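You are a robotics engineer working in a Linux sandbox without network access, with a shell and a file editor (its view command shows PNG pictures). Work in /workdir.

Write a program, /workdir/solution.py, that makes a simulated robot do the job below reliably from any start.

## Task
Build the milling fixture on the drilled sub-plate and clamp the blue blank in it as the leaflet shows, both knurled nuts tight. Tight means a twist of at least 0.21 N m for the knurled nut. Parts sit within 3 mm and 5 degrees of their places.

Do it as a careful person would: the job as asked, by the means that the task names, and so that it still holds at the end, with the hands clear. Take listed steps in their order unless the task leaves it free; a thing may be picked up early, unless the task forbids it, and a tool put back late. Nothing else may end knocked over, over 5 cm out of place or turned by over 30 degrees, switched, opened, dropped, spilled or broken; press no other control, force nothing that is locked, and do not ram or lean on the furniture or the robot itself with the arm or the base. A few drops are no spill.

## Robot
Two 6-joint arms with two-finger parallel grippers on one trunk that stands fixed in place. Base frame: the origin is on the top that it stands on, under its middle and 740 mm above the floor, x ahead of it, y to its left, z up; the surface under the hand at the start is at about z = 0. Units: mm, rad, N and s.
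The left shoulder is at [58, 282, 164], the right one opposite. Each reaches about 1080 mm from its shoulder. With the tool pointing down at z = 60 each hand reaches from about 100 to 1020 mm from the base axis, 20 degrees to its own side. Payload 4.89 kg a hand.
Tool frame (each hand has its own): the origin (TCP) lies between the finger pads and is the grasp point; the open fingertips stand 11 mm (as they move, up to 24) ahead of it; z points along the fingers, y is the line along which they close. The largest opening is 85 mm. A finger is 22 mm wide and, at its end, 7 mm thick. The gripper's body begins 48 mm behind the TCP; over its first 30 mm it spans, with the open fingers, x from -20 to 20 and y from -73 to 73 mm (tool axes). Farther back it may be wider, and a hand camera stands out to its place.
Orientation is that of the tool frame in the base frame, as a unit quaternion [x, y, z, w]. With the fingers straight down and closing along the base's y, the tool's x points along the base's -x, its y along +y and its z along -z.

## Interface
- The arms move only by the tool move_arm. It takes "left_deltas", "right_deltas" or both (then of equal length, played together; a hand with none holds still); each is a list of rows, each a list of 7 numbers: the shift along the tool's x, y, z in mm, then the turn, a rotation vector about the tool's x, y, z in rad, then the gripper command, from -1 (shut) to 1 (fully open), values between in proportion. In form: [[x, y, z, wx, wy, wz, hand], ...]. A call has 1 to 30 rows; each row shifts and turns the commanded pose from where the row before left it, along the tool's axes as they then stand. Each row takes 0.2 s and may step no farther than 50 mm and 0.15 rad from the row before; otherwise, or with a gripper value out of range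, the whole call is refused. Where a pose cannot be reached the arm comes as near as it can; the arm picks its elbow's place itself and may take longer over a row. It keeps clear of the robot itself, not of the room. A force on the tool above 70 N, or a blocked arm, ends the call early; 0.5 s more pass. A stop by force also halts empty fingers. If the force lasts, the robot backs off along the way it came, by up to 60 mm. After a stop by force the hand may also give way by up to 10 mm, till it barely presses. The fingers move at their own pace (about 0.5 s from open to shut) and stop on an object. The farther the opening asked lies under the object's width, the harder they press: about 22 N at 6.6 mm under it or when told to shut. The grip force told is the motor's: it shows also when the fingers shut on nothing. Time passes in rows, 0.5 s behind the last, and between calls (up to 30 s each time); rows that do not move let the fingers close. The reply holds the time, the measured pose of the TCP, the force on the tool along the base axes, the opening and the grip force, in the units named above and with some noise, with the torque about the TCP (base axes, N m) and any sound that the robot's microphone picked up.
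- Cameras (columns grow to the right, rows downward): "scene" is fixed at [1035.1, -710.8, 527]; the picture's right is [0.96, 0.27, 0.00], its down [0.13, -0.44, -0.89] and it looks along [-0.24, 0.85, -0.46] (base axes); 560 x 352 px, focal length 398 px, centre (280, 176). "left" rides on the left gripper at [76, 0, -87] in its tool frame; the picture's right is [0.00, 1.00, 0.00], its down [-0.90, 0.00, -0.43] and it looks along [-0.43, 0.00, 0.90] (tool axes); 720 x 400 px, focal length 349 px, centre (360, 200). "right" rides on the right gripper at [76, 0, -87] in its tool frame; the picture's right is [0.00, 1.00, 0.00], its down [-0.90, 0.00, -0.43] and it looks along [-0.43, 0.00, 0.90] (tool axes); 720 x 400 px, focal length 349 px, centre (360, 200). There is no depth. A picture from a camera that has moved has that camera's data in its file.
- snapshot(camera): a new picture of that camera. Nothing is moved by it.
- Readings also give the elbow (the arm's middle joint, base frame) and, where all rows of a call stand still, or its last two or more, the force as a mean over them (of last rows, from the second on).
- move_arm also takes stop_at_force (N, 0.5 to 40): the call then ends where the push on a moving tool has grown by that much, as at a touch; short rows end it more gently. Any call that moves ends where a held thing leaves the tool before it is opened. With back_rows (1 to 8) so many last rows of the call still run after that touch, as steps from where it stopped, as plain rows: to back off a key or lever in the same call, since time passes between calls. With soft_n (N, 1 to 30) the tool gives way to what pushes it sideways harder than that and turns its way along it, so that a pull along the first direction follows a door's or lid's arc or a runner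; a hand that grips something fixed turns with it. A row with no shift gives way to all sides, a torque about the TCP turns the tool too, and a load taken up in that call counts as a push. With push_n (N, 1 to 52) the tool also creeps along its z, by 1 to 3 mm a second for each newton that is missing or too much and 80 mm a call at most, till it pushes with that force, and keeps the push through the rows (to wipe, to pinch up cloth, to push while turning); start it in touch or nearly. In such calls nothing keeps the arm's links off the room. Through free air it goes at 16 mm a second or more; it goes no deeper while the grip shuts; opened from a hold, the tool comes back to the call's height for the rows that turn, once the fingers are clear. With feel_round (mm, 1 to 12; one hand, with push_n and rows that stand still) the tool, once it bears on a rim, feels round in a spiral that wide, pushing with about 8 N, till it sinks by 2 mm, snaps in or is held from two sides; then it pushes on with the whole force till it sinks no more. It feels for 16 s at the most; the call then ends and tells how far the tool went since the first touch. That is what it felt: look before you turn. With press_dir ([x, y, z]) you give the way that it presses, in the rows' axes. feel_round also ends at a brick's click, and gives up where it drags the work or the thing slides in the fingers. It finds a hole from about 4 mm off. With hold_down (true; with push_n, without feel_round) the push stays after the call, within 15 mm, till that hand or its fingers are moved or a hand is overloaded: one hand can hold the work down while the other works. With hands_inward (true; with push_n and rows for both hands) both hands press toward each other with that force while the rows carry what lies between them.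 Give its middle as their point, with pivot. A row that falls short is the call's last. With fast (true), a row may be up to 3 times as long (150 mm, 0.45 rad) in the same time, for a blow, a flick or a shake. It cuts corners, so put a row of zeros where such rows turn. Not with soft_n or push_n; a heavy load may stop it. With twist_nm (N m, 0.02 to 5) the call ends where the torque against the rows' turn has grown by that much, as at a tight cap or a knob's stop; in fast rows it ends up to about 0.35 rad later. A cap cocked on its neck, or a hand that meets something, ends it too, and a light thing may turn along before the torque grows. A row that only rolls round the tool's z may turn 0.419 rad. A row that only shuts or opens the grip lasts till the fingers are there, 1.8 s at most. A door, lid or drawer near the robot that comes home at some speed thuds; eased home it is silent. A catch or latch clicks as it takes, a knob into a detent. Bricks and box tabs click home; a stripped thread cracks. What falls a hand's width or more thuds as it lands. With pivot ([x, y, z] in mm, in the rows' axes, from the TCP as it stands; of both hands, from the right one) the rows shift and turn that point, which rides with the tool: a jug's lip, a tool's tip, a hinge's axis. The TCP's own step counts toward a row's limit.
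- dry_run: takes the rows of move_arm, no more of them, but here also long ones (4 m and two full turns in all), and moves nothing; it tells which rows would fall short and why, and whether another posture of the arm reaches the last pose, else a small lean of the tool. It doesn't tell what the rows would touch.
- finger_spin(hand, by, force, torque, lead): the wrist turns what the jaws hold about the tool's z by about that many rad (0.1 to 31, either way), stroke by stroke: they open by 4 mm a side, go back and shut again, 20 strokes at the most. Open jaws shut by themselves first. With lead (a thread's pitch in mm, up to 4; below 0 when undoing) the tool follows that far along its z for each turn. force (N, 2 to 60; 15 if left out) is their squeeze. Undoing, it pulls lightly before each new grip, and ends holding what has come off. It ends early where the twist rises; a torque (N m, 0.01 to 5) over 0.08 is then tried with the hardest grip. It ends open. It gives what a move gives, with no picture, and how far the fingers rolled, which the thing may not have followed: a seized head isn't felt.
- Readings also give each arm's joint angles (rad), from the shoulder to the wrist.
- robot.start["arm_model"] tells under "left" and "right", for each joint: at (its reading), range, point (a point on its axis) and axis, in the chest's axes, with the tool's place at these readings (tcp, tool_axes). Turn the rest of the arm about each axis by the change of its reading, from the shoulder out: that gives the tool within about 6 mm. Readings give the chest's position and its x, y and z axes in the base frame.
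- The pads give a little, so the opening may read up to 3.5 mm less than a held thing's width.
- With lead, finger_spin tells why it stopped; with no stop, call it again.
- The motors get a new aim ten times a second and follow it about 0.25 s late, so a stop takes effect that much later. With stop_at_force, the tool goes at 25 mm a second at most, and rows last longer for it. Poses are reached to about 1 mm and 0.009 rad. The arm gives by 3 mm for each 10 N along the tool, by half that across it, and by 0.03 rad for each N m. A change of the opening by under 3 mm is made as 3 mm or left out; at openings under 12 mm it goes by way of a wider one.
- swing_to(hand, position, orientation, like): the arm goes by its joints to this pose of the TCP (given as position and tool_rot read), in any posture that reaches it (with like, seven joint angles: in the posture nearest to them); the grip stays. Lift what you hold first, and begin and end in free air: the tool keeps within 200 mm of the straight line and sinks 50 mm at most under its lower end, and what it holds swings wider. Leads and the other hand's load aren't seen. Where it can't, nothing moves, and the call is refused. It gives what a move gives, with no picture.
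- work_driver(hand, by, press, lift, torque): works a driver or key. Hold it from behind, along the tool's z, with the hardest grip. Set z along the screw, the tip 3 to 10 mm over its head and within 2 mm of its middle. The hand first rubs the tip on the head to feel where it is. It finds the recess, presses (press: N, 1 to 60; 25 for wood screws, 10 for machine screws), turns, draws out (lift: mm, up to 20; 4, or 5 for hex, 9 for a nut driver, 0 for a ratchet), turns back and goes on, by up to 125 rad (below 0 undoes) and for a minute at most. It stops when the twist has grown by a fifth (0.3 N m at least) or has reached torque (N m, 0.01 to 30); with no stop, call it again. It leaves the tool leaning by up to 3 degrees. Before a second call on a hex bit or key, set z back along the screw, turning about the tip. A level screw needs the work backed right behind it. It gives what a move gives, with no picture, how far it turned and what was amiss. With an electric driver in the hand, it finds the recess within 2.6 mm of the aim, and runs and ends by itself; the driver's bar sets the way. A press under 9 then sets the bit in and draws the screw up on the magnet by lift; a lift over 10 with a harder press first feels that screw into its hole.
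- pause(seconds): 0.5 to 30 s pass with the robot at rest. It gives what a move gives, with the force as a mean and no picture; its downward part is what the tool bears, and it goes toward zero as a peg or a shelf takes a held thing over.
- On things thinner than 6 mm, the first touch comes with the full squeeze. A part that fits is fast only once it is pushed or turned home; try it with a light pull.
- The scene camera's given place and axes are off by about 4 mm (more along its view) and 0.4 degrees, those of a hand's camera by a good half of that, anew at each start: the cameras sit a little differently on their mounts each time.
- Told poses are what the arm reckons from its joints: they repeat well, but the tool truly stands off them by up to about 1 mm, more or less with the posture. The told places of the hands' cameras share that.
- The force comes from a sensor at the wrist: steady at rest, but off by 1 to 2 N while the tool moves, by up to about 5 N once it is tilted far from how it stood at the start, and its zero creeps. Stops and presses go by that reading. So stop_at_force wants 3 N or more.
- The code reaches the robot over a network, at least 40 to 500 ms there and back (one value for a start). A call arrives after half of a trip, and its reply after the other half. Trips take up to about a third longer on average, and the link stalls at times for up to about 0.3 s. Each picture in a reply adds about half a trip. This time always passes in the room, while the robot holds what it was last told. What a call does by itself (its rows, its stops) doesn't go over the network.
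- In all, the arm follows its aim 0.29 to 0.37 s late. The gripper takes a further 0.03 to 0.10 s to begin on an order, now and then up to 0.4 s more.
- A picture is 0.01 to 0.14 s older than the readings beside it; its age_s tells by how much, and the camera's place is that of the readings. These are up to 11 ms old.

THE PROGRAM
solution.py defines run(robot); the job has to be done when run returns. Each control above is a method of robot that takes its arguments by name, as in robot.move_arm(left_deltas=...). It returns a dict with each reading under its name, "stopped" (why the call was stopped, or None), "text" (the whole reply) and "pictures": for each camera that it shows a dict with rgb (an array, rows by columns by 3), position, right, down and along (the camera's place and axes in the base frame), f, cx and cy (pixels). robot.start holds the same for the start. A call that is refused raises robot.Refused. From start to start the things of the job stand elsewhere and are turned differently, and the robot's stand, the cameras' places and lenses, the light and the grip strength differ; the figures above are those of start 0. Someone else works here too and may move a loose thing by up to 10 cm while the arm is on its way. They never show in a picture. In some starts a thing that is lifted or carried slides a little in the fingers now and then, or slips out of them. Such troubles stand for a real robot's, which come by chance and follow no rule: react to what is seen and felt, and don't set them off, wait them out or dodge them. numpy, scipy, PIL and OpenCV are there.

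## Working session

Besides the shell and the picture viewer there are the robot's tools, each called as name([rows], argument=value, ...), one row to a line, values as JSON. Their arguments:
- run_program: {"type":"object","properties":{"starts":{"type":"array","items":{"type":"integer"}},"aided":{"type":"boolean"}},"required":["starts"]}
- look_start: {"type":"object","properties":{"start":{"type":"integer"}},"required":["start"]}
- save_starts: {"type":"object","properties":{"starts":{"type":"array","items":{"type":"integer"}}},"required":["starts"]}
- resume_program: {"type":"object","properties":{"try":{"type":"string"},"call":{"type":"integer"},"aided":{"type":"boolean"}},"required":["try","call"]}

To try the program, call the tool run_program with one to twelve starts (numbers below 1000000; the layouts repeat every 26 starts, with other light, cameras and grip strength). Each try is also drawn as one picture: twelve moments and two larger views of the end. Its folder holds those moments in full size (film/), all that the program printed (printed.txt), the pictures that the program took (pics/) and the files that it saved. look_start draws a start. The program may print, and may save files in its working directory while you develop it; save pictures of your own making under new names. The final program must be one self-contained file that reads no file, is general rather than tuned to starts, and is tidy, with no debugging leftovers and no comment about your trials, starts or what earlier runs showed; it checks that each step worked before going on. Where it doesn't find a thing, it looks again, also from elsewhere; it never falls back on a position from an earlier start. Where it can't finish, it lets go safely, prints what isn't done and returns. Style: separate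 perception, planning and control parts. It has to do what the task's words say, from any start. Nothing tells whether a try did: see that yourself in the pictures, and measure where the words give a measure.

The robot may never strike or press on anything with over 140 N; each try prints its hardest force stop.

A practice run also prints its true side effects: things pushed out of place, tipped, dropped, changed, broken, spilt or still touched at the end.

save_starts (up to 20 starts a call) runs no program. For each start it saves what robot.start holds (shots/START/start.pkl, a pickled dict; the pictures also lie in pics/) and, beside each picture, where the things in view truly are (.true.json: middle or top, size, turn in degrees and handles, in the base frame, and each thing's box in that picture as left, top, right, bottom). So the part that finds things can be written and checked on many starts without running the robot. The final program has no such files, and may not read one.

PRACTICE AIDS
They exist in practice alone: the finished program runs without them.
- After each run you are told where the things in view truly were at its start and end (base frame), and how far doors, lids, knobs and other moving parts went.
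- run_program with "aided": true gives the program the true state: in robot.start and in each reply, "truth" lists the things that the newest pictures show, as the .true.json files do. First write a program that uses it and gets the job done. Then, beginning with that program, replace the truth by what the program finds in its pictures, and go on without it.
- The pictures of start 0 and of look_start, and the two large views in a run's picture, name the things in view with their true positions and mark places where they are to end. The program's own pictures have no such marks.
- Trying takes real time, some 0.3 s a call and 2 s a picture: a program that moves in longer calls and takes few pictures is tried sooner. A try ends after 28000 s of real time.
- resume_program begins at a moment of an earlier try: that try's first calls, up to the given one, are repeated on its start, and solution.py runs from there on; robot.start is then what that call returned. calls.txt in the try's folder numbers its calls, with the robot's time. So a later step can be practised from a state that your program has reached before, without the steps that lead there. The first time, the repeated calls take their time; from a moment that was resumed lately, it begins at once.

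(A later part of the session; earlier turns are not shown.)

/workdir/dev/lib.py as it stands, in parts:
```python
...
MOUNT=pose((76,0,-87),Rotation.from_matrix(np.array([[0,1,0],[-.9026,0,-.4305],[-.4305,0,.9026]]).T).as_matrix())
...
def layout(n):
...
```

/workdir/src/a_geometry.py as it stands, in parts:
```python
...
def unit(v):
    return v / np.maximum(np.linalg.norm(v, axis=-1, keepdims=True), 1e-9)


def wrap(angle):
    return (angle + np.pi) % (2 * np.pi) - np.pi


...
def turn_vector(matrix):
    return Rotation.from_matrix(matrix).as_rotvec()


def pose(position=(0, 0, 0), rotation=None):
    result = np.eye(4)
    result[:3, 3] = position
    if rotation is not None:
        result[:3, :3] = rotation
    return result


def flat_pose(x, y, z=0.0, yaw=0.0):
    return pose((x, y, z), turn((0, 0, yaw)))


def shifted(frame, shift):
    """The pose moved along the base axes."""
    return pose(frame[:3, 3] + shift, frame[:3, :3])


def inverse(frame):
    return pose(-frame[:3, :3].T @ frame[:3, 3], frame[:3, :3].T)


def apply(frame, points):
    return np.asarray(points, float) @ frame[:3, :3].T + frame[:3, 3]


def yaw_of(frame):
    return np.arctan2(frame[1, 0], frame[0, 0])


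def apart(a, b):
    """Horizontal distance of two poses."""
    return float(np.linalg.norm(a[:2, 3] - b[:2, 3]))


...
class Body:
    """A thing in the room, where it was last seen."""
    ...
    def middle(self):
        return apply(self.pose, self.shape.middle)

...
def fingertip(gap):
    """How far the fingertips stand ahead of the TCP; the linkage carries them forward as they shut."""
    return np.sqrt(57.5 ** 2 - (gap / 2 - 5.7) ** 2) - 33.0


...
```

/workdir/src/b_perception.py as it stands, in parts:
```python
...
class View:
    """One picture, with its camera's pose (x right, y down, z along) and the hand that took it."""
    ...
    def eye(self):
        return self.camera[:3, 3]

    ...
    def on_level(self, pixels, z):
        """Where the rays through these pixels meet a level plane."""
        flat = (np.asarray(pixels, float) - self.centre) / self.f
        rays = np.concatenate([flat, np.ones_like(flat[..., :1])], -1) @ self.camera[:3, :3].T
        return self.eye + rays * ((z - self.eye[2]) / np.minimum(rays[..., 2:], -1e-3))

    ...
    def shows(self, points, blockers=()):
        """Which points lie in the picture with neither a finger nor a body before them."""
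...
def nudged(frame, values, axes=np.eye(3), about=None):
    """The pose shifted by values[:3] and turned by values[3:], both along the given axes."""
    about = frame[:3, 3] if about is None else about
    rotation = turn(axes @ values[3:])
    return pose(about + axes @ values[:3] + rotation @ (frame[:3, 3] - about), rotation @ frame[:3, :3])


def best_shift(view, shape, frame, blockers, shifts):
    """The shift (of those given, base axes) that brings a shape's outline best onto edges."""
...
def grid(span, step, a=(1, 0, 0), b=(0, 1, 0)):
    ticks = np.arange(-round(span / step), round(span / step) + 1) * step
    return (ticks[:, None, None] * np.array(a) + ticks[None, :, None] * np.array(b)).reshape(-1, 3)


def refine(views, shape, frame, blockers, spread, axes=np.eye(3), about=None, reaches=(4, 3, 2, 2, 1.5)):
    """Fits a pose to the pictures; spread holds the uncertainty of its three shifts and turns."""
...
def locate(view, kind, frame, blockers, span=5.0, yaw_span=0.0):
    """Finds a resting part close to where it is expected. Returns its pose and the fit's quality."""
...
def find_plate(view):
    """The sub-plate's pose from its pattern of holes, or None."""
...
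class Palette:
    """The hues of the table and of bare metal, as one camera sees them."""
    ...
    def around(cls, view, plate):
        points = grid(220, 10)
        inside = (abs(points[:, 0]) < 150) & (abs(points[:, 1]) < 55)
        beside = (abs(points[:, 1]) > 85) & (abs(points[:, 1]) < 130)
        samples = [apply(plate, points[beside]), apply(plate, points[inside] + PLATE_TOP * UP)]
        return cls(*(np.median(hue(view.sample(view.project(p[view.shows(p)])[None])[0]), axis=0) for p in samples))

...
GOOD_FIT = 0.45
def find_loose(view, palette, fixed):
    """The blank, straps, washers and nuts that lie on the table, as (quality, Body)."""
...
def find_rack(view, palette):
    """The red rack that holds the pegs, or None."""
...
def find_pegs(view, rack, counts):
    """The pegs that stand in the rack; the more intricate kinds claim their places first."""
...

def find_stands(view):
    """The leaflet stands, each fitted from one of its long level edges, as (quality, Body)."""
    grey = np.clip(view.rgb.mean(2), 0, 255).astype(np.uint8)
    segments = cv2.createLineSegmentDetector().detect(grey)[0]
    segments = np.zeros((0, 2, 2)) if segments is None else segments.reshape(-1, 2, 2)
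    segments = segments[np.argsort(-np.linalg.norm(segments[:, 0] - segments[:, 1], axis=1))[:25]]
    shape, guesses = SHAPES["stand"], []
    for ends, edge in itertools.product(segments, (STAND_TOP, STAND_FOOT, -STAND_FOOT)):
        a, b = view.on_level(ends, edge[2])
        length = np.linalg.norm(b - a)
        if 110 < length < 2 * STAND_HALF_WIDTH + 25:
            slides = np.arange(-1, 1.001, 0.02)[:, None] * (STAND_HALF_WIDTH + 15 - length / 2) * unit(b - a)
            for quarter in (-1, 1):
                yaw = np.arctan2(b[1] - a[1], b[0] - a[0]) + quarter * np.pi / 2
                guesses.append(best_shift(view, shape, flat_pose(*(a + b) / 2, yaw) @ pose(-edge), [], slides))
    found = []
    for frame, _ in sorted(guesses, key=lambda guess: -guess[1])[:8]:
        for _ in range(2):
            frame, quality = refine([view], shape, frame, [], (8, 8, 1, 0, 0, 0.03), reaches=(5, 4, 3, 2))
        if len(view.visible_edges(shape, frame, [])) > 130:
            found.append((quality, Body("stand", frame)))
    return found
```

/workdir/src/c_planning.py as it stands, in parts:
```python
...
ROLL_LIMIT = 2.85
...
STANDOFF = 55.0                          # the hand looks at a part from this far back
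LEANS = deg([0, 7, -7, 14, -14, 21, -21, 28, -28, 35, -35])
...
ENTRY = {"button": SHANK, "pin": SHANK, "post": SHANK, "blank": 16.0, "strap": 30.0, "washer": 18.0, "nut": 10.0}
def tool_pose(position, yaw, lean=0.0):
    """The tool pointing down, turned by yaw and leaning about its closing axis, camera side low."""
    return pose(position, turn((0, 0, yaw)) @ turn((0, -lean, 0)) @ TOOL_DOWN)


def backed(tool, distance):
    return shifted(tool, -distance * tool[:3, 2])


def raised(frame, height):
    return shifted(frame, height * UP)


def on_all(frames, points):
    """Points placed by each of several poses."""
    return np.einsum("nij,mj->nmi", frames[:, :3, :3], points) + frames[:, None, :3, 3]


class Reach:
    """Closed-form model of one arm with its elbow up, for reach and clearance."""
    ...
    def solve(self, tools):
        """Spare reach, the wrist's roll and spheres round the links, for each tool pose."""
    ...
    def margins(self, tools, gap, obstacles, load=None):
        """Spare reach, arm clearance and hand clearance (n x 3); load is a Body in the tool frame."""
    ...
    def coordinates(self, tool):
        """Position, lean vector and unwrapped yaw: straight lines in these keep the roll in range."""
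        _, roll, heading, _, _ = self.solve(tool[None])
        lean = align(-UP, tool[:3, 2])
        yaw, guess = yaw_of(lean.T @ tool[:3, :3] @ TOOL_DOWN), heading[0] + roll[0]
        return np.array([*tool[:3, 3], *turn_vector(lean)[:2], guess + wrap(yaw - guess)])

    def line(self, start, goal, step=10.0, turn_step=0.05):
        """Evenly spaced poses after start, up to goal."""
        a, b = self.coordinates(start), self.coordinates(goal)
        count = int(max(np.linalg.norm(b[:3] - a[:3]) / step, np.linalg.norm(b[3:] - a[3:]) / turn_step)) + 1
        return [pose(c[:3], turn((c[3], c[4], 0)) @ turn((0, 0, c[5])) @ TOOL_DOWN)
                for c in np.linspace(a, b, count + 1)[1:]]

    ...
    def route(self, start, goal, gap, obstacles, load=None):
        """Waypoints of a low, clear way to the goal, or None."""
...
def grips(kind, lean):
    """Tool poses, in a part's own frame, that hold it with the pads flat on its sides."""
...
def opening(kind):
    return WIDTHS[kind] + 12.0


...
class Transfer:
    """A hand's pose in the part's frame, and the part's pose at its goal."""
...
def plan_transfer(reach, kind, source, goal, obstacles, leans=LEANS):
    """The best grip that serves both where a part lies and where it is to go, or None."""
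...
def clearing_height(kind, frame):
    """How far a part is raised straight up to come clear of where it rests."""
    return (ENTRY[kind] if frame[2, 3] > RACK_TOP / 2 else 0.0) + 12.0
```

```bash
cd /workdir && python3 - <<'EOF'
p='/workdir/src/b_perception.py'; s=open(p).read()
s=s[:s.index('def find_stands')]
s+='''def find_stand(view, plate):
    """The leaflet stand that the view shows best, fitted from one of its long level edges, or None."""
    grey = np.clip(view.rgb.mean(2), 0, 255).astype(np.uint8)
    segments = cv2.createLineSegmentDetector().detect(grey)[0]
    segments = np.zeros((0, 2, 2)) if segments is None else segments.reshape(-1, 2, 2)
    segments = segments[np.argsort(-np.linalg.norm(segments[:, 0] - segments[:, 1], axis=1))[:30]]
    shape, guesses = SHAPES["stand"], []
    for ends, edge in itertools.product(segments, (STAND_TOP, STAND_FOOT, -STAND_FOOT)):
        a, b = view.on_level(ends, edge[2])
        length = np.linalg.norm(b - a)
        if 90 < length < 2 * STAND_HALF_WIDTH + 25:
            slides = np.arange(-1, 1.001, 0.02)[:, None] * (STAND_HALF_WIDTH + 15 - length / 2) * unit(b - a)
            for quarter in (-1, 1):
                yaw = np.arctan2(b[1] - a[1], b[0] - a[0]) + quarter * np.pi / 2
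                guesses.append(best_shift(view, shape, flat_pose(*(a + b) / 2, yaw) @ pose(-edge), [], slides))
    top_ends = STAND_TOP + np.outer((-0.8, 0.8), (0, STAND_HALF_WIDTH, 0))
    plausible = [frame for frame, _ in sorted(guesses, key=lambda guess: -guess[1])
                 if view.shows(apply(frame, top_ends)).all() and Body("stand", frame).distance(plate.middle[None]) > 70]
    fits = [refit_stand(view, frame) for frame in plausible[:8]]
    frame, quality = max(fits, key=lambda fit: fit[1], default=(None, 0.0))
    return Body("stand", frame) if quality > GOOD_FIT else None


def refit_stand(view, frame):
    for _ in range(2):
        frame, quality = refine([view], SHAPES["stand"], frame, [], (8, 8, 1, 0, 0, 0.03), reaches=(5, 4, 3, 2))
    return frame, quality


def find_held(view, load):
    """Where a held part sits in the tool frame, and the fit's quality."""
    frame, quality = refine([view], load.shape, view.tool @ load.pose, [], (1.0, 0.4, 0.3, 0.002, 0.004, 0.004),
                            view.tool[:3, :3], reaches=(5, 4, 3, 2, 1.5))
    return inverse(view.tool) @ frame, quality
'''
open(p,'w').write(s)
EOF
cat >> src/c_planning.py <<'EOF'


PRESS_GAP = 70.0


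def presses(lean):
    """Tool poses, in the blank's frame, that set both open fingertips on its top face."""
    corner = np.array([11.0 * np.sign(lean), 0, fingertip(PRESS_GAP)])
    return [tool_pose((0, 0, SHAPES["blank"].high[2]), yaw + skew, lean) @ pose(-corner)
            for yaw in (-np.pi / 2, np.pi / 2) for skew in deg([-24, -12, 0, 12, 24])]


def slides_freely(shape, start, end, obstacles, margin):
    """Whether a part can be slid over the table from one pose to the other."""
    shift, angle = end[:3, 3] - start[:3, 3], wrap(yaw_of(end) - yaw_of(start))
    frames = np.array([nudged(start, share * np.array([*shift, 0, 0, angle])) for share in np.linspace(0, 1, 12)])
    points = on_all(frames, shape.skin)
    for body in obstacles:
        clear = body.distance(points).min(1)
        if clear.min() < min(margin, clear[0] - 0.5):
            return False
    return True


def plan_drag(reach, source, goal, obstacles):
    """How to slide the blank under two fingertips from source to goal, or None."""
    if not slides_freely(SHAPES["blank"], source, goal, obstacles, 7.0):
        return None
    leans = deg([0, 12, 22, 30, 36])
    held = np.concatenate([presses(lean) for lean in leans])
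    merit = sum(reach.merit(end @ held, PRESS_GAP, obstacles) for end in (source, goal))
    merit -= np.repeat(leans, len(held) // len(leans)) + abs(held[:, 1, 1])
    return Transfer(held[merit.argmax()], goal, merit.max()) if np.isfinite(merit.max()) else None


def plan_staging(reach, kind, source, goal, obstacles, leans):
    """How to bring a part to a nearby spot on the table from which it can go to its goal, or None."""
    turns = deg([0, 15, -15, 30, -30, 45, -45]) if kind in ("blank", "strap") else [0.0]
    shifts = [s for s in grid(150, 12.5) if (s * (reach.base - source[:3, 3]))[:2].sum() >= 0 and s[0] <= 0]
    moves = sorted(((np.linalg.norm(shift) / 100 + 1.2 * abs(angle), (*shift, 0, 0, angle))
                    for shift in shifts for angle in turns), key=lambda move: move[0])
    spots = np.array([nudged(source, np.array(move)) for _, move in moves])
    spare = np.max([reach.solve(spots @ grip)[0] for lean in leans for grip in grips(kind, lean)], axis=0)
    best, tried = None, 0
    for (cost, _), spot in itertools.compress(zip(moves, spots), spare > 22):
        if min(body.distance(apply(spot, SHAPES[kind].skin)).min() for body in obstacles) < 20:
            continue
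        tried += 1
        if tried > 60:
            break
        onward = plan_transfer(reach, kind, spot, goal, obstacles, leans)
        if onward is None or (best is not None and onward.merit - cost <= best.merit):
            continue
        plan = (plan_drag(reach, source, spot, obstacles) if kind == "blank"
                else plan_transfer(reach, kind, source, spot, obstacles))
        if plan is not None:
            best = Transfer(plan.grip, plan.goal, onward.merit - cost)
    return best


STAND_GAP = 50.0


def plan_slide(reach, stand, goal, obstacles):
    """How to slide a leaflet stand to its goal by the middle of its top edge, or None."""
    down = unit(STAND_FOOT - STAND_TOP)
    held = np.array([pose(STAND_TOP, np.stack([side, np.cross(down, side), down], 1))
                     for side in (np.array([0.0, 1, 0]), np.array([0.0, -1, 0]))])
    merit = sum(reach.merit(end @ held, STAND_GAP, obstacles + [Body("stand", end)]) for end in (stand.pose, goal))
    if np.isinf(merit.max()) or not slides_freely(stand.shape, stand.pose, goal, obstacles, 10.0):
        return None
    return Transfer(held[merit.argmax()], goal, merit.max())


def plan_views(reach, mount, start, point, distance, obstacles, yaws=deg(np.arange(-150, 151, 30))):
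    """Tool poses that show a point well clear of the fingers, the handiest and steepest first."""
    ahead = apply(mount, unit(np.array([0, -0.14, 1])) * distance)
    options = [(yaw, lean) for yaw in yaws for lean in deg([-18, -9, 0, 10, 20, 30])]
    tools = np.array([tool_pose(point, yaw, lean) @ pose(-ahead) for yaw, lean in options])
    clear = np.all(reach.margins(tools, 85.0, obstacles) > (15, 15, 25), axis=1)
    yaw_now = reach.coordinates(start)[5]
    cost = np.array([0.3 * abs(yaw - yaw_now) + 0.2 * abs(yaw) + 2 * lean for yaw, lean in options])
    return list(tools[clear][np.argsort(cost[clear])])
EOF
cat > src/d_control.py <<'EOF'


# ======================================================================================
# Control
# ======================================================================================

class Setback(Exception):
    """A step did not work out; it may be tried again after a new look."""


class Arm:
    """One arm with its gripper and hand camera."""

    def __init__(self, robot, side):
        self.robot, self.side = robot, side
        self.reach = Reach(robot.start, side)
        self.read(robot.start)
        self.command = 1.0
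        self.load = None
        self.mount = inverse(self.tool) @ View(robot.start["pictures"][side]).told
        self.mount_error = np.eye(4)
        self.palette = None

    def read(self, reply):
        def own(name):
            return reply[f"{self.side}_{name}"]

        self.tool = pose(own("position"), Rotation.from_quat(own("tool_rot")).as_matrix())
        self.force, self.torque = np.array(own("force")), np.array(own("wrist_torque"))
        self.gap, self.joints = own("finger_gap"), own("joint angles")
        self.stopped, self.text = reply["stopped"], reply["text"]

    def look(self):
        view = View(self.robot.snapshot(camera=self.side)["pictures"][self.side], self.mount_error, gap=self.gap)
        view.tool = self.tool = view.told @ inverse(self.mount)
        return view

    def play(self, poses, rest=2, **options):
        """Moves through the poses, one to a row, and rests. Returns whether it ran to its end."""
        steps = [inverse(a) @ b for a, b in zip([self.tool, *poses], poses)] + [np.eye(4)] * rest
        rows = [[*map(float, step[:3, 3]), *map(float, turn_vector(step[:3, :3])), self.command] for step in steps]
        for first in range(0, len(rows), 30):
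            self.read(self.robot.move_arm(**{f"{self.side}_deltas": rows[first:first + 30]}, **options))
            if self.stopped:
                return False
        return True

    def go(self, goal, step=12.0, turn_step=0.07):
        if not self.play(self.reach.line(self.tool, goal, step, turn_step)):
            raise Setback(f"the {self.side} arm was stopped on its way: {self.stopped}")

    def settle(self, goal):
        """Goes a short way, and corrects what the joints' play leaves over."""
        for _ in range(3):
            self.go(goal)
            miss = inverse(goal) @ self.tool
            if np.linalg.norm(miss[:3, 3]) < 0.7 and np.linalg.norm(turn_vector(miss[:3, :3])) < 0.012:
                break

    def travel(self, goal, obstacles):
        """Goes to a pose by a clear route, more gently when it carries something."""
        way = self.reach.route(self.tool, goal, self.gap, obstacles, self.load)
        if way is None:
            raise Setback(f"no clear way for the {self.side} arm")
        for stop in way:
            self.go(stop, *((24.0, 0.09) if self.load else (36.0, 0.13)))

    def probe(self, goal, force=5.0):
        """Creeps toward a pose until it touches something. Returns how far short it stayed."""
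        self.play(self.reach.line(self.tool, goal, 2.5), rest=1, stop_at_force=force)
        return float(np.linalg.norm(goal[:3, 3] - self.tool[:3, 3]))

    def feel_down(self, force=10.0, width=4.0):
        """Presses the held part down, feeling round for the hole if it bears on a rim."""
        down = [float(v) for v in -self.tool[2, :3]]
        self.play([], rest=4, push_n=force, feel_round=width, press_dir=down)

    def open(self, gap):
        self.command, self.load = float(np.clip(gap / 42.5 - 1, -1, 1)), None
        self.play([], rest=1)
        self.play([], rest=2)

    def shut(self):
        self.command = -1.0
        self.play([], rest=1)
        self.play([], rest=2)

    def holds(self, width):
        return width - 3.6 < self.gap < width + 2.0

    def roll(self, angle, **options):
        """Turns the tool about its own axis. Returns whether it got all the way."""
        count = int(abs(angle) / 0.14) + 1
        return self.play([self.tool @ flat_pose(0, 0, 0, a) for a in np.linspace(0, angle, count + 1)[1:]], **options)

    def spin(self, **options):
        self.read(self.robot.finger_spin(hand=self.side, **options))
        self.command, self.load = float(self.gap / 42.5 - 1), None

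    def unfold(self):
        """Rises clear of the table, and changes to the posture that the planner knows if need be."""
        self.play([raised(self.tool, h) for h in np.linspace(0, max(0.0, 450 - self.tool[2, 3]), 12)[1:]])
        above_base = self.reach.base + (140, 180 * self.reach.outward, 436)
        for position in (above_base, above_base + (0, 0, 80), above_base + (100, 60 * self.reach.outward, 0)):
            if abs(self.joints[0]) < np.pi / 2 and self.joints[5] > 0:
                return
            try:
                self.read(self.robot.swing_to(hand=self.side, position=position.tolist(), orientation=[0, 1, 0, 0],
                                              like=[0, 0, 0, 1.5, 1.5, np.pi / 2, 0]))
            except self.robot.Refused:
                continue
EOF
cat > src/e_job.py <<'EOF'


# ======================================================================================
# The job
# ======================================================================================

NUT_TORQUE, NUT_PITCH = 0.32, 1.25
ASIDE = -110.0      # a stand with its middle at this y is out of the left arm's way
TABLE_SPOTS = [(850, 110), (900, 340), (700, 340), (970, 80), (850, 480), (700, 100), (650, 500)]
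STAND_SPOTS = [(540, 90), (230, 110)]

# The leaflet's steps: each part with its place in the plate's frame, the far places first.
STEPS = ([("button", pose((*at, PLATE_TOP))) for at in BUTTON_HOLES]
         + [("pin", pose((*at, PLATE_TOP))) for at in PIN_HOLES]
         + [("post", pose((*at, PLATE_TOP))) for at in POST_HOLES]
         + [("blank", pose((0, 0, 36)))]
         + [("strap", flat_pose(*at, 60, np.pi * (at[0] > 0)) @ pose((-STRAP_STUD_HOLE, 0, 0))) for at in STUDS[::-1]]
         + [("washer", pose((*at, 72))) for at in STUDS[::-1]]
         + [("nut", pose((*at, 80))) for at in STUDS[::-1]])


class Job:
    def __init__(self, robot):
        self.left, self.right = Arm(robot, "left"), Arm(robot, "right")
        self.plate = self.rack = None
        self.stands = {}        # each leaflet stand, with the pose it was found in
        self.pegs = []          # pegs that stand in a hole other than their own
        self.loose = []         # parts that lie on the table
        self.placed = []
        self.steps = list(STEPS)

    def bodies(self, without=None):
        known = [self.plate, self.rack, *self.stands, *self.pegs, *self.loose, *self.placed]
        return [body for body in known if body is not None and body is not without]

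    # ---- looking round

    def park(self, arm):
        home = tool_pose(arm.reach.base + (490, 30 * arm.reach.outward, 286), 0.0)
        if np.linalg.norm(home[:3, 3] - arm.tool[:3, 3]) > 10:
            arm.travel(home, self.bodies())

    def use(self, arm):
        self.park(self.right if arm is self.left else self.left)

    def view_of(self, arm, point, distance, choice=0, **options):
        """A picture of a point from the handiest pose, or from a later choice; None if out of reach."""
        tools = plan_views(arm.reach, arm.mount, arm.tool, point, distance, self.bodies(), **options)
        if not tools:
            return None
        self.use(arm)
        if arm.load is None and arm.gap < 80:
            arm.open(85)
        arm.travel(tools[min(choice, len(tools) - 1)], self.bodies())
        arm.play([], rest=1)
        return arm.look()

    def survey(self):
        for arm in (self.left, self.right):
            arm.unfold()
        for spot, distance in itertools.product(TABLE_SPOTS, (620, 560)):
            view = self.view_of(self.left, (*spot, 0), distance)
            frame = view and find_plate(view)
            if frame is not None:
                self.plate = Body("plate", frame)
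                break
        else:
            raise Setback("the sub-plate was not found")
        for spot in STAND_SPOTS:
            self.survey_stand(spot)
        self.calibrate(self.left)
        self.survey_loose()
        self.calibrate(self.right)
        self.survey_rack()

    def survey_stand(self, spot):
        for choice, aside in enumerate((0, 0, 90, -90)):
            view = self.view_of(self.left, (spot[0], spot[1] + aside, 130), 500, 2 * choice)
            stand = view and find_stand(view, self.plate)
            if stand and all(apart(stand.pose, other.pose) > 100 for other in self.stands):
                self.stands[stand] = stand.pose
                return

    def calibrate(self, arm):
        views = [self.view_of(arm, self.plate.middle, distance, yaws=deg([yaw]))
                 for distance, yaw in ((380, 0), (290, 0), (290, 75), (290, -75))]
        views = [view for view in views if view]
        arm.mount_error, frame, quality = calibrate(views, self.plate.pose, list(self.stands))
        if quality < GOOD_FIT:
            raise Setback(f"the {arm.side} camera could not be matched to the sub-plate")
        self.plate.pose = frame
        arm.palette = Palette.around(views[0], frame)

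    def survey_rack(self):
        for choice, spot in enumerate(((840, -190), (840, -190), (750, -300), (900, -350))):
            view = self.view_of(self.right, (*spot, 0), 380, choice)
            self.rack = view and find_rack(view, self.right.palette)
            if self.rack:
                break
        else:
            raise Setback("the rack was not found")
        counts = {kind: sum(step[0] == kind for step in self.steps) for kind in PEGS}
        for choice in range(3):
            view = self.view_of(self.right, self.rack.middle, 260, choice)
            self.pegs = find_pegs(view, self.rack, counts)
            if len(self.pegs) == sum(counts.values()):
                return

    def survey_loose(self):
        """Looks over the table until every loose part that is still needed has been seen."""
        wanted = sorted(kind for kind, _ in self.steps if kind not in PEGS)
        fixed, found = [body for body in self.bodies() if body not in self.loose], []
        for spot in TABLE_SPOTS:
            view = self.view_of(self.left, (*spot, 0), 400)
            found += find_loose(view, self.left.palette, fixed) if view else []
            distinct = []
            for _, body in sorted(found, key=lambda item: -item[0]):
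                if all(apart(body.pose, other.pose) > 18 for other in distinct):
                    distinct.append(body)
            if sorted(body.kind for body in distinct) == wanted:
                break
        self.loose = distinct

    def sight(self, arm, part, expected, span=6.0):
        """Where the hand's camera now sees a part that should be at this pose; raises if it does not."""
        yaw_span = deg(4) if part.kind in ("blank", "strap") else 0.0
        frame, quality = locate(arm.look(), part.kind, expected, self.bodies(part), span, yaw_span)
        if quality < 0.35:
            raise Setback(f"the {part.kind} is not where it should be")
        return frame

    # ---- the leaflet stands

    def slide(self, stand, goal):
        """Slides a leaflet stand by its top edge, taking just its weight."""
        arm = self.left
        self.use(arm)
        plan = plan_slide(arm.reach, stand, goal, self.bodies(stand))
        if plan is None:
            raise Setback("a leaflet stand cannot be slid")
        grasp = stand.pose @ plan.grip
        arm.travel(backed(grasp, STANDOFF), self.bodies())
        arm.open(STAND_GAP)
        arm.settle(backed(grasp, STANDOFF))
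        if arm.probe(grasp, 4.0) < 5:
            arm.shut()
        if arm.holds(3.0) and arm.gap > 1.0:
            arm.go(raised(arm.tool, 2.0))
            arm.go(raised(goal @ plan.grip, 2.0), 10.0, 0.02)
            arm.go(raised(arm.tool, -2.0))
            stand.pose = goal
        arm.open(STAND_GAP)
        arm.go(backed(arm.tool, STANDOFF))
        view = self.view_of(arm, stand.middle, 500)
        frame, quality = refit_stand(view, stand.pose)
        stand.pose = frame if quality > GOOD_FIT else stand.pose

    def with_room(self, planner, part):
        """The planner's result for the left arm, after sliding aside as few stands as that takes."""
        aside = {stand: shifted(home, (0, ASIDE - home[1, 3], 0)) for stand, home in self.stands.items()}
        in_place = [stand for stand in aside if apart(stand.pose, aside[stand]) > 30]
        for count in range(len(in_place) + 1):
            for group in itertools.combinations(in_place[::-1], count):
                plan = planner([Body("stand", aside[b]) if b in group else b for b in self.bodies(part)])
                if plan is not None:
                    for stand in group:
                        self.slide(stand, aside[stand])
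                    return planner(self.bodies(part)) if group else plan
        return None

    def restore_stands(self):
        for stand, home in self.stands.items():
            for _ in range(3):
                if apart(stand.pose, home) > 20 or abs(wrap(yaw_of(stand.pose) - yaw_of(home))) > deg(10):
                    self.slide(stand, home)

    # ---- handling the parts

    def reach_for(self, arm, part, grip, gap):
        """Comes up to a part, looks at it afresh and returns the hand's pose on it."""
        self.use(arm)
        arm.travel(backed(part.pose @ grip, STANDOFF), self.bodies())
        arm.open(gap)
        part.pose = self.sight(arm, part, part.pose)
        grasp = part.pose @ grip
        if np.any(arm.reach.margins([grasp], gap, self.bodies(part)) < (1.0, 3.0, 0.0)):
            raise Setback(f"the {part.kind} needs another grip")
        arm.settle(backed(grasp, 30.0))
        return grasp

    def pick(self, arm, part, grip):
        grasp = self.reach_for(arm, part, grip, opening(part.kind))
        if arm.probe(grasp, 6.0) > 3:
            raise Setback(f"the fingers met something on their way to the {part.kind}")
        arm.settle(grasp)
        arm.shut()
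        if not arm.holds(WIDTHS[part.kind]):
            raise Setback(f"the fingers missed the {part.kind}")
        offset = (inverse(arm.tool) @ grasp)[:3, 3] * (1, 0, 1)
        arm.load = Body(part.kind, shifted(inverse(grip), offset))
        for group in (self.pegs, self.loose):
            if part in group:
                group.remove(part)
        arm.go(raised(arm.tool, clearing_height(part.kind, part.pose)), 5.0)

    def line_up(self, arm, goal, height):
        """Brings the held part over its goal by sight. Returns the hand's pose with the part home."""
        arm.travel(raised(goal @ inverse(arm.load.pose), height + 9), self.bodies())
        if not arm.holds(WIDTHS[arm.load.kind]):
            raise Setback(f"the {arm.load.kind} has slipped out of the fingers")
        arm.play([], rest=1)
        view = arm.look()
        arm.load.pose, quality = find_held(view, arm.load)
        if goal[2, 3] >= PLATE_TOP - 1:
            blockers = self.bodies(self.plate) + [Body(arm.load.kind, view.tool @ arm.load.pose)]
            seen, quality = refine([view], self.plate.shape, self.plate.pose, blockers, (1.5, 1.5, 0.2, 0, 0, 0.003))
            if quality > 0.35:
                goal = seen @ inverse(self.plate.pose) @ goal
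        home = goal @ inverse(arm.load.pose)
        arm.settle(raised(home, height + 4))
        return home

    def put(self, arm, goal):
        """Sets the held part down at its goal, lets go and checks that it is there."""
        kind = arm.load.kind
        depth = clearing_height(kind, goal) - 12.0
        for _ in range(3):
            home = self.line_up(arm, goal, depth)
            arm.probe(raised(home, -3.0))
            if depth and arm.tool[2, 3] - home[2, 3] > 1.5:
                arm.feel_down()
            if arm.tool[2, 3] - home[2, 3] < 3.0:
                break
            arm.go(raised(arm.tool, home[2, 3] + depth + 9 - arm.tool[2, 3]), 5.0)
        else:
            raise Setback(f"the {kind} does not go home")
        arm.open(opening(kind))
        arm.go(backed(arm.tool, STANDOFF), 8.0)
        part = Body(kind, goal)
        part.pose = self.sight(arm, part, goal, 3.0)
        return part

    def drag(self, arm, part, plan):
        touch = self.reach_for(arm, part, plan.grip, PRESS_GAP)
        arm.settle(raised(touch, 6.0))
        arm.probe(raised(touch, -6.0), 4.0)
        if abs(arm.tool[2, 3] - touch[2, 3]) > 4.5:
            raise Setback("the fingers did not land on the blank")
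        end = plan.goal @ inverse(part.pose) @ arm.tool
        arm.go(raised(arm.tool, -3.5))
        arm.go(end, 4.0, 0.025)
        arm.go(raised(arm.tool, 10.0))
        arm.go(backed(arm.tool, STANDOFF))
        part.pose = plan.goal
        part.pose = self.sight(arm, part, plan.goal, 14.0)

    def screw_on(self, arm, goal):
        """Starts the held nut on its stud, runs it down and tightens it."""
        home = self.line_up(arm, goal, ENTRY["nut"])
        arm.probe(raised(home, 2.0), 4.0)
        arm.feel_down(6.0, 3.0)
        arm.roll(min(4.5, ROLL_LIMIT + arm.reach.solve(arm.tool[None])[1][0]), push_n=5.0)
        for _ in range(4):
            arm.spin(by=19.0, force=15.0, torque=NUT_TORQUE, lead=NUT_PITCH)
            if arm.stopped or "why" in arm.text:
                break
        arm.shut()
        arm.roll(0.5, twist_nm=0.25)
        arm.open(opening("nut"))
        arm.go(backed(arm.tool, STANDOFF), 8.0)
        part = Body("nut", goal)
        part.pose = self.sight(arm, part, goal, 3.0)
        return part

    # ---- the leaflet's steps

    def advance_peg(self, kind, goal):
        """Takes a peg to its hole, or to a nearer one from which the left hand can take it on."""
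        peg = min((body for body in self.pegs if body.kind == kind), key=lambda body: apart(body.pose, goal))
        for arm in (self.right, self.left):
            plan = plan_transfer(arm.reach, kind, peg.pose, goal, self.bodies(peg))
            if plan is not None:
                self.pick(arm, peg, plan.grip)
                return self.put(arm, plan.goal)
        for hole in (self.plate.pose @ place for later, place in self.steps[1:] if later == kind):
            plan = plan_transfer(self.right.reach, kind, peg.pose, hole, self.bodies(peg))
            if plan is not None and apart(hole, peg.pose) > 5:
                self.pick(self.right, peg, plan.grip)
                self.pegs.append(self.put(self.right, plan.goal))
                return None
        raise Setback(f"no hand can take the {kind} to its hole")

    def advance_loose(self, kind, goal):
        """Takes a loose part to its place, or first to a spot from which that can be done."""
        arm, leans = self.left, [0.0] if kind == "nut" else LEANS
        part = min((body for body in self.loose if body.kind == kind), key=lambda body: apart(body.pose, goal))
        plan = self.with_room(lambda obstacles: plan_transfer(arm.reach, kind, part.pose, goal, obstacles, leans), part)
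        if plan is not None:
            self.pick(arm, part, plan.grip)
            return self.screw_on(arm, plan.goal) if kind == "nut" else self.put(arm, plan.goal)
        plan = self.with_room(lambda obstacles: plan_staging(arm.reach, kind, part.pose, goal, obstacles, leans), part)
        if plan is None:
            raise Setback(f"the {kind} is out of reach")
        if kind == "blank":
            self.drag(arm, part, plan)
        else:
            self.pick(arm, part, plan.grip)
            self.loose.append(self.put(arm, plan.goal))
        return None

    def build(self):
        while self.steps:
            kind, place = self.steps[0]
            advance = self.advance_peg if kind in PEGS else self.advance_loose
            part = advance(kind, self.plate.pose @ place)
            if part is not None:
                self.placed.append(part)
                self.steps.pop(0)


def run(robot):
    job = Job(robot)
    try:
        job.survey()
        job.build()
    except Setback as trouble:
        print("Not done:", trouble)
        return
    job.restore_stands()
    job.park(job.left)
EOF
cat > dev/debug.py <<'EOF'


# ---- DEV ONLY
import pickle as _pickle, time as _time, traceback as _tb, functools as _ft
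np.set_printoptions(precision=1, suppress=True, linewidth=200)
_LOG = open('log.txt', 'w'); _S = dict(n=0, t=0, call=0, truth={}, job=None)
def _log(*a): print(f"[{_S['call']} {_S['t']:.0f}]", *a, file=_LOG, flush=True)
def _fmt(v):
    if isinstance(v, np.ndarray) and v.shape == (4, 4):
        return f"{v[:3,3]}y{np.degrees(yaw_of(v)):.1f}t{np.degrees(np.arccos(min(1,abs(v[2,2])))):.1f}"
    if isinstance(v, Body): return v.kind + _fmt(v.pose)
    if isinstance(v, Transfer): return f"T(m{v.merit:.1f} grip{_fmt(v.grip)} goal{_fmt(v.goal)})"
    if isinstance(v, Arm): return v.side
    if isinstance(v, View): return f"v{getattr(v,'n','')}"
    if isinstance(v, (float, np.floating)): return f"{v:.2f}"
    if isinstance(v, (list, tuple)): return '(' + ' '.join(map(_fmt, v)) + ')' if len(v) < 10 else '(..)'
    if isinstance(v, (Job, Reach, Shape, Palette)) or callable(v): return ''
    return str(v)
class _Robot:
    def __init__(s, r): s.r = r; s.start = r.start; s.Refused = r.Refused
    def __getattr__(s, name):
        def call(**kw):
            o = getattr(s.r, name)(**kw); _S['call'] += 1; _S['t'] = o.get('t', _S['t']); _S['last'] = o
            extra = [l for l in o['text'].split('\n') if l and not l.startswith(('left_', 'right_', 't:', 'chest', 'hardest')) and 'joints allow' not in l]
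            opts = {k: v for k, v in kw.items() if 'deltas' not in k and k != 'press_dir'}
            if name != 'snapshot':
                side = kw.get('hand') or ('left' if 'left_deltas' in kw else 'right')
                if extra or opts: _log('     ', name, opts, o[side + '_position'], 'f', o[side + '_force'], 'tq', o[side + '_wrist_torque'], 'gap', o[side + '_finger_gap'], *[e[:150] for e in extra])
            return o
        return call
def _truth(kind, near):
    t = _S['last'].get('truth')
    if not t: return ''
    c = [x for x in t if {'strap': 'strap', 'stand': 'leaflet'}.get(kind, kind) in x['name']]
    if not c: return 'TRUTH none'
    x = min(c, key=lambda x: np.linalg.norm(np.array(x['centre']) - near))
    return f"TRUTH {x['centre']} y{x['yaw']} t{x['tilt']} z{x['foot_top_z']}"
def _wrap(owner, name, before=False, args=True):
    f = owner[name] if isinstance(owner, dict) else getattr(owner, name)
    @_ft.wraps(f)
    def g(*a, **k):
        if before: _log('>', name, *map(_fmt, a))
        t = _time.process_time()
        try: r = f(*a, **k)
        except Setback as e: _log('!!', name, e); raise
        t = _time.process_time() - t
        if not before:
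            tail = ''
            if name == 'locate': tail = _truth(a[1], r[0][:3, 3])
            if name == 'find_held': tail = 'prior ' + _fmt(_S.pop('prior', None)) + ' world ' + _fmt(a[0].tool @ r[0]) + _truth(a[1].kind, a[0].tool[:3, 3])
            if name != 'locate' or sys._getframe(1).f_code.co_name in ('sight', 'search'):
                _log('  ', name, *(map(_fmt, a) if args else ()), '=>', _fmt(r), tail, f'{t:.1f}s' if t > 1 else '')
        return r
    if isinstance(owner, dict): owner[name] = g
    else: setattr(owner, name, g)
import sys
_look = Arm.look
def _look2(s):
    v = _look(s); _S['n'] += 1; v.n = _S['n']; o = _S['last']
    _pickle.dump(dict(pictures=o['pictures'], truth=o.get('truth'), err=s.mount_error, gap=s.gap, tool=v.tool, palette=s.palette and (s.palette.table, s.palette.metal),
                      load=s.load and (s.load.kind, s.load.pose), bodies=[(b.kind, b.pose) for b in _S['job'].bodies()]), open(f'v{v.n}.pkl', 'wb'))
    return v
Arm.look = _look2
for _n in ('locate', 'find_held', 'find_stand', 'refit_stand', 'find_plate', 'find_rack', 'find_pegs', 'find_loose', 'calibrate', 'plan_staging', 'plan_slide'):
    if _n in globals() and _n != 'refit_stand': _wrap(globals(), _n, args=_n in ('locate', 'find_held', 'find_stand'))
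for _n in ('pick', 'put', 'drag', 'slide', 'screw_on', 'recover', 'survey_loose'):
    if hasattr(Job, _n): _wrap(Job, _n, before=True)
_wrap(Job, 'line_up')
_init = Job.__init__
def _init2(s, r): _init(s, r); _S['job'] = s
Job.__init__ = _init2
_run = run
def run(robot):
    try: _run(_Robot(robot))
    except Exception: _log(_tb.format_exc()); print(_tb.format_exc()[-600:])
    _log('END cpu', round(_time.process_time()))
EOF
cat > build.sh <<'EOF'
#!/bin/bash
# build.sh [final]
cd /workdir; cat src/*.py > solution.py
[ "$1" = final ] || cat dev/debug.py >> solution.py
python3 -c "import ast;ast.parse(open('solution.py').read())" && wc -l solution.py
EOF
chmod +x build.sh; ./build.sh
cat > dev/t12.py <<'EOF'
exec(open('/workdir/dev/lib.py').read())
st=pickle.load(open('shots/0/start.pkl','rb'))
L,R=Reach(st,'left'),Reach(st,'right')
def show(T): return None if T is None else (T[:3,3].round(),np.degrees(L.coordinates(T)[3:]).round())
s0=tool_pose((550,450,450),0)
for p,d in (((850,110,0),620),((540,90,130),500),((230,110,130),500),((214,-110,130),500),((970,80,0),400)):
    print(p,[show(t) for t in plan_views(L,MOUNT,s0,p,d,[])[:2]])
for n in (0,2,6,8,10):
    B=layout(n); P=B[0].pose
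    for A in (L,R): print([len(plan_views(A,MOUNT,s0,B[0].middle,d,B,yaws=deg([y]))) for d,y in ((380,0),(290,0),(290,75),(290,-75))],end=' ')
    st_=[b for b in B if b.kind=='stand']
    for s in st_:
        g=shifted(s.pose,(0,-110-s.pose[1,3],0)); pl=plan_slide(L,s,g,[b for b in B if b is not s]); print(pl and round(pl.merit,1),end=' ')
    print()
    part=[b for b in B if b.kind=='blank'][0]
    for s in st_[::-1]:
        s.pose=shifted(s.pose,(0,-110-s.pose[1,3],0)); t=time.time()
        pl=plan_staging(L,'blank',part.pose,P@pose((0,0,36)),[b for b in B if b is not part],LEANS)
        print(n,part.pose[:2,3],round(np.degrees(yaw_of(part.pose))),pl and (pl.goal[:2,3],round(np.degrees(yaw_of(pl.goal))),round(pl.merit,1),show(part.pose@pl.grip)),round(time.time()-t,1))
EOF
python3 dev/t12.py
```

```text
1443 solution.py
(850, 110, 0) [(array([653., 110., 477.]), array([  0., -10.,  -0.])), (array([680., 208., 477.]), array([ -5.,  -9., -30.]))]
(540, 90, 130) [(array([527.,  90., 527.]), array([0., 9., 0.])), (array([565., 133., 524.]), array([-16.,   9.,  60.]))]
(230, 110, 130) [(array([280., 110., 524.]), array([ 0., 18., -0.])), (array([273.,  85., 524.]), array([  9.,  16., -30.]))]
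(214, -110, 130) [(array([ 264., -110.,  524.]), array([ 0., 18., -0.])), (array([257., -85., 524.]), array([-9., 16., 30.]))]
(970, 80, 0) [(array([828.,  80., 261.]), array([  0., -20.,   0.])), (array([847., 151., 261.]), array([-10., -17., -30.]))]
[4, 4, 2, 4] [2, 2, 2, 0] 6.0 6.0 
0 [993. 107.] 75 None 3.2
0 [993. 107.] 75 (array([980.5, 107. ]), 120, np.float64(3.2), (array([994., 106.,  44.]), array([-14., -27., -27.]))) 6.5
[3, 4, 2, 4] [1, 2, 2, 0] 6.0 6.0 
2 [1019.  117.] 89 (array([981.5, 117. ]), 119, np.float64(3.3), (array([1018.,  117.,   44.]), array([ -8., -35., -13.]))) 3.9
2 [1019.  117.] 89 (array([981.5, 117. ]), 119, np.float64(3.3), (array([1018.,  117.,   44.]), array([ -1., -36.,  -1.]))) 3.9
[4, 4, 2, 4] [2, 2, 2, 0] 6.0 6.0 
6 [985.  13.] 128 None 3.2
6 [985.  13.] 128 None 5.9
[4, 4, 2, 4] [2, 2, 2, 0] 6.0 6.0 
8 [1001.   38.] 80 None 1.5
8 [1001.   38.] 80 (array([988.5,  38. ]), 125, np.float64(2.9), (array([1002.,   37.,   44.]), array([-17., -25., -34.]))) 3.0
[3, 3, 2, 4] [1, 1, 2, 0] 6.0 6.0 
10 [967.  17.] 92 None 1.6
10 [967.  17.] 92 (array([967. ,  29.5]), 107, np.float64(3.3), (array([971.,  15.,  43.]), array([ -8., -20., -22.]))) 1.7
```

```bash
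cd /workdir && python3 - <<'EOF'
p='/workdir/src/c_planning.py'; s=open(p).read()
s=s.replace("grid(150, 12.5)","grid(160, 16)").replace("np.linalg.norm(shift) / 100 + 1.2 * abs(angle)","np.linalg.norm(shift) / 200 + 1.2 * abs(angle)").replace("if tried > 60:","if tried > 150:")
open(p,'w').write(s)
EOF
./build.sh
```

```text
1443 solution.py
```

run_program(starts=[26], aided=true)

```text
start 26: the program ran to its end; ended at 355 s after 184 calls; force stops 0; side effects: none; picture: runs/013_start26/film.png
truly, at the start (base frame, mm): heel post middle [815.0, -256.0, 34.0], turned -180.0 degrees; heel post middle [815.0, -212.0, 34.0], turned -180.0 degrees; locating pin middle [815.0, -168.0, 26.0], turned -180.0 degrees; locating pin middle [815.0, -124.0, 26.0], turned -180.0 degrees; rest button middle [865.0, -256.0, 18.0], turned -180.0 degrees; rest button middle [865.0, -212.0, 18.0], turned -180.0 degrees; rest button middle [865.0, -168.0, 18.0], turned -180.0 degrees; milling blank middle [993.0, 107.0, 12.0], turned 75.0 degrees; strap clamp middle [723.0, 313.0, 6.0], turned 121.0 degrees; thick washer middle [933.0, 344.0, 4.0], turned 153.0 degrees; strap clamp middle [828.0, 408.0, 6.0], turned 97.0 degrees; thick washer middle [930.0, 389.0, 4.0], turned 177.0 degrees; knurled nut middle [1000.0, 360.0, 9.0], turned -153.0 degrees; knurled nut middle [953.0, 289.0, 9.0], turned 158.0 degrees; leaflet middle [547.0, 125.0, 133.0], turned 83.0 degrees; calculator middle [500.0, 580.0, 10.0], turned 76.0 degrees
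truly, at the end (base frame, mm): heel post middle [815.0, -256.0, 34.0], turned -180.0 degrees; heel post middle [818.0, -70.0, 10.0], turned 134.0 degrees; locating pin middle [835.0, 86.0, 32.0], turned -119.0 degrees; locating pin middle [835.0, 134.0, 32.0], turned -147.0 degrees; rest button middle [851.0, 52.0, 24.0], turned -134.0 degrees; rest button middle [819.0, 52.0, 24.0], turned -179.0 degrees; rest button middle [835.0, 168.0, 24.0], turned -132.0 degrees; milling blank middle [993.0, 107.0, 12.0], turned 75.0 degrees; strap clamp middle [723.0, 313.0, 6.0], turned 121.0 degrees; thick washer middle [933.0, 344.0, 4.0], turned 153.0 degrees; strap clamp middle [828.0, 408.0, 6.0], turned 97.0 degrees; thick washer middle [930.0, 389.0, 4.0], turned 177.0 degrees; knurled nut middle [1000.0, 360.0, 9.0], turned -153.0 degrees; knurled nut middle [953.0, 289.0, 9.0], turned 158.0 degrees; leaflet middle [547.0, 125.0, 133.0], turned 83.0 degrees
Not done: the right arm was stopped on its way: stopped in row 8 (right hand): the held thing left the tool; the commanded pose is now the measured one
```

```bash
cd /workdir && cut -c1-260 runs/013_start26/log.txt | sed 's/the commanded pose.*//; s/stopped in row/STOP/; s/the force on the tool changed by as much as was asked;//' | (head -40; echo ...; tail -22); wc -l src/*.py
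```

```text
[6 13]    find_plate => [837. 108.   0.]y90.2t0.0  
[9 17]    find_stand v2 plate[837. 108.   0.]y90.2t0.0 => stand[548.8 123.6   7.3]y-6.3t0.0  
[12 23]    find_stand v3 plate[837. 108.   0.]y90.2t0.0 => stand[215.2 111.6  -0.9]y-179.8t0.0  
[24 46]    calibrate => ([ 2.  -1.8  1. ]y0.0t0.1 [836. 110.   0.]y90.2t0.0 0.71)  
[24 46] > survey_loose 
[27 52]    find_loose => ((0.83 blank[993.1 107.8  -0. ]y75.7t0.0) (0.75 strap[723.2 313.1  -0. ]y-58.6t0.0) (0.72 strap[827.5 407.9  -0. ]y-83.5t0.0))  
[30 57]    find_loose => ((0.82 blank[994.1 107.7  -0. ]y75.7t0.0) (0.73 strap[724.5 312.7  -0. ]y-58.7t0.0) (0.72 strap[828.7 407.4  -0. ]y-83.1t0.0) (0.78 nut[954.2 289.3  -0. ]y119.9t0.0) (0.76 washer[932.6 344.    0. ]y119.9t0.0) (0.72 washer[930.4 388.4  
[40 79]    calibrate => ([ 0.9 -0.2  1.9]y-0.1t0.1 [834.4 110.4   0. ]y90.1t0.0 0.58)  
[43 84]    find_rack => rack[ 839.2 -191.    -0. ]y89.9t0.0  
[46 88]    find_pegs => (post[ 814.5 -212.2   18. ]y89.9t0.0 post[ 814.5 -256.3   18. ]y89.9t0.0 pin[ 814.6 -124.3   18. ]y89.9t0.0 pin[ 814.2 -168.1   18. ]y89.9t0.0 button[ 864.5 -212.3   18. ]y89.9t0.0 button[ 864.7 -256.8   18. ]y89.9t0.0 button[ 864.3 -16
[46 88] > pick  right button[ 864.3 -168.5   18. ]y89.9t0.0 [-2.6  9.7 27.9]y105.0t35.0
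[50 98]    locate v15 button [ 864.3 -168.5   18. ]y89.9t0.0 (..) 6.00 0.00 => ([ 863.3 -168.9   18. ]y89.9t0.0 0.51) TRUTH [865.0, -168.0, 18.0] y-180.0 t0 z[6.0, 30.0] 
[52 105]       move_arm {'stop_at_force': 6.0} [853.1, -171.5, 46.3] f [-0.1, -0.7, -0.6] tq [0.05, -0.07, 0.0] gap 28.1
[56 111] > put  right [834.4 168.4  24. ]y135.1t0.0
[61 121]    find_held v16 button[ 7.3 -0.  28.4]y102.4t35.0 => ([ 8.7  0.1 28.5]y102.4t35.0 0.57) prior None world [833.8 168.8  44.5]y134.8t0.3TRUTH [835.0, 171.0, 43.0] y-132.0 t0 z[31.0, 55.0] 
[63 125]    line_up  right [834.4 168.4  24. ]y135.1t0.0 12.00 => [830.8 161.   52.3]y-120.0t35.0  
[64 126]       move_arm {'stop_at_force': 5.0} [830.9, 160.9, 65.7] f [-0.4, -1.1, 0.3] tq [0.12, -0.09, 0.01] gap 15.6 STOP 4 (right hand):  
[65 136]       move_arm {'push_n': 10.0, 'feel_round': 4.0} [828.8, 156.4, 52.9] f [-0.1, -0.8, -0.6] tq [0.13, -0.11, -0.02] gap 15.6 the right tool went since the first touch: [-2.1, -4.3, -12.7] STOP 4 (right hand): it sank and bears again, or is 
[69 142]    locate v17 button [834.4 168.4  24. ]y135.1t0.0 (..) 3.00 0.00 => ([835.7 169.1  24. ]y135.1t0.0 0.52) TRUTH [835.0, 168.0, 24.0] y-132.0 t0 z[12.0, 36.0] 
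[69 142] > pick  right button[ 864.5 -212.3   18. ]y89.9t0.0 [ 0.   4.2 28. ]y90.0t14.0
[75 152]    locate v18 button [ 864.5 -212.3   18. ]y89.9t0.0 (..) 6.00 0.00 => ([ 865.1 -211.8   18. ]y89.9t0.0 0.69) TRUTH [865.0, -212.0, 18.0] y-180.0 t0 z[6.0, 30.0] 
[78 160]       move_arm {'stop_at_force': 6.0} [860.4, -211.7, 45.2] f [-0.2, 0.3, -0.6] tq [-0.09, -0.07, -0.05] gap 27.6
[82 166] > put  right [818.5  52.4  24. ]y90.1t0.0
[87 176]    find_held v19 button[ 3.3  0.  28.7]y90.0t14.0 => ([ 2.2  0.1 28.6]y90.0t14.0 0.53) prior None world [819.1  52.5  45.5]y90.3t0.3TRUTH [818.0, 52.0, 46.0] y-179.0 t2 z[33.0, 58.0] 
[88 178]    line_up  right [818.5  52.4  24. ]y90.1t0.0 12.00 => [814.2  52.5  52.4]y-180.0t14.0  
[89 181]       move_arm {'stop_at_force': 5.0} [814.7, 52.0, 52.5] f [0.5, -0.2, 0.4] tq [-0.09, 0.01, -0.04] gap 16.1 STOP 9 (right hand):  
[93 186]    locate v20 button [818.5  52.4  24. ]y90.1t0.0 (..) 3.00 0.00 => ([819.6  52.8  24. ]y90.1t0.0 0.59) TRUTH [819.0, 52.0, 24.0] y-179.0 t0 z[12.0, 36.0] 
[93 186] > pick  right button[ 864.7 -256.8   18. ]y89.9t0.0 [ 0.   2.1 27.2]y90.0t7.0
[99 196]    locate v21 button [ 864.7 -256.8   18. ]y89.9t0.0 (..) 6.00 0.00 => ([ 865.1 -256.    18. ]y89.9t0.0 0.69) TRUTH [865.0, -256.0, 18.0] y-180.0 t0 z[6.0, 30.0] 
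[102 204]       move_arm {'stop_at_force': 6.0} [862.7, -256.0, 45.7] f [-0.1, 0.2, -0.2] tq [-0.07, -0.01, -0.02] gap 27.6
[107 212] > put  right [850.5  52.4  24. ]y135.1t0.0
[112 221]    find_held v22 button[ 1.1  0.  28. ]y90.0t7.0 => ([ 2.  -0.  28.1]y90.0t7.0 0.39) prior None world [850.5  52.2  44.6]y135.0t0.1TRUTH [851.0, 53.0, 45.0] y-135.0 t0 z[33.0, 57.0] 
[113 223]    line_up  right [850.5  52.4  24. ]y135.1t0.0 12.00 => [850.   51.5  52.1]y-134.9t7.0  
[114 225]       move_arm {'stop_at_force': 5.0} [849.9, 50.8, 62.6] f [-0.7, -1.0, -0.1] tq [-0.03, -0.06, -0.03] gap 16.1 STOP 5 (right hand):  
[115 229]       move_arm {'push_n': 10.0, 'feel_round': 4.0} [849.7, 49.9, 51.9] f [-1.4, -0.3, 0.5] tq [-0.02, -0.2, -0.01] gap 16.1 the right tool went since the first touch: [-0.1, -0.5, -10.2] STOP 4 (right hand): it sank and bears again, or is h
[119 234]    locate v23 button [850.5  52.4  24. ]y135.1t0.0 (..) 3.00 0.00 => ([851.5  52.7  24. ]y135.1t0.0 0.52) TRUTH [851.0, 52.0, 24.0] y-134.0 t0 z[12.0, 36.0] 
[119 234] > pick  right pin[ 814.6 -124.3   18. ]y89.9t0.0 [-2.1  7.9 28.4]y105.0t28.0
[125 244]    locate v24 pin [ 814.6 -124.3   18. ]y89.9t0.0 (..) 6.00 0.00 => ([ 815.2 -123.7   18. ]y89.9t0.0 0.56) TRUTH [815.0, -124.0, 26.0] y-180.0 t0 z[6.0, 46.0] 
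[128 251]       move_arm {'stop_at_force': 6.0} [807.5, -125.6, 46.3] f [-0.2, -0.1, -0.7] tq [-0.05, -0.07, -0.03] gap 27.6
[132 258] > put  right [834.4 134.4  24. ]y120.1t0.0
...
  285 src/a_geometry.py
  365 src/b_perception.py
  276 src/c_planning.py
  111 src/d_control.py
  330 src/e_job.py
 1367 total
```

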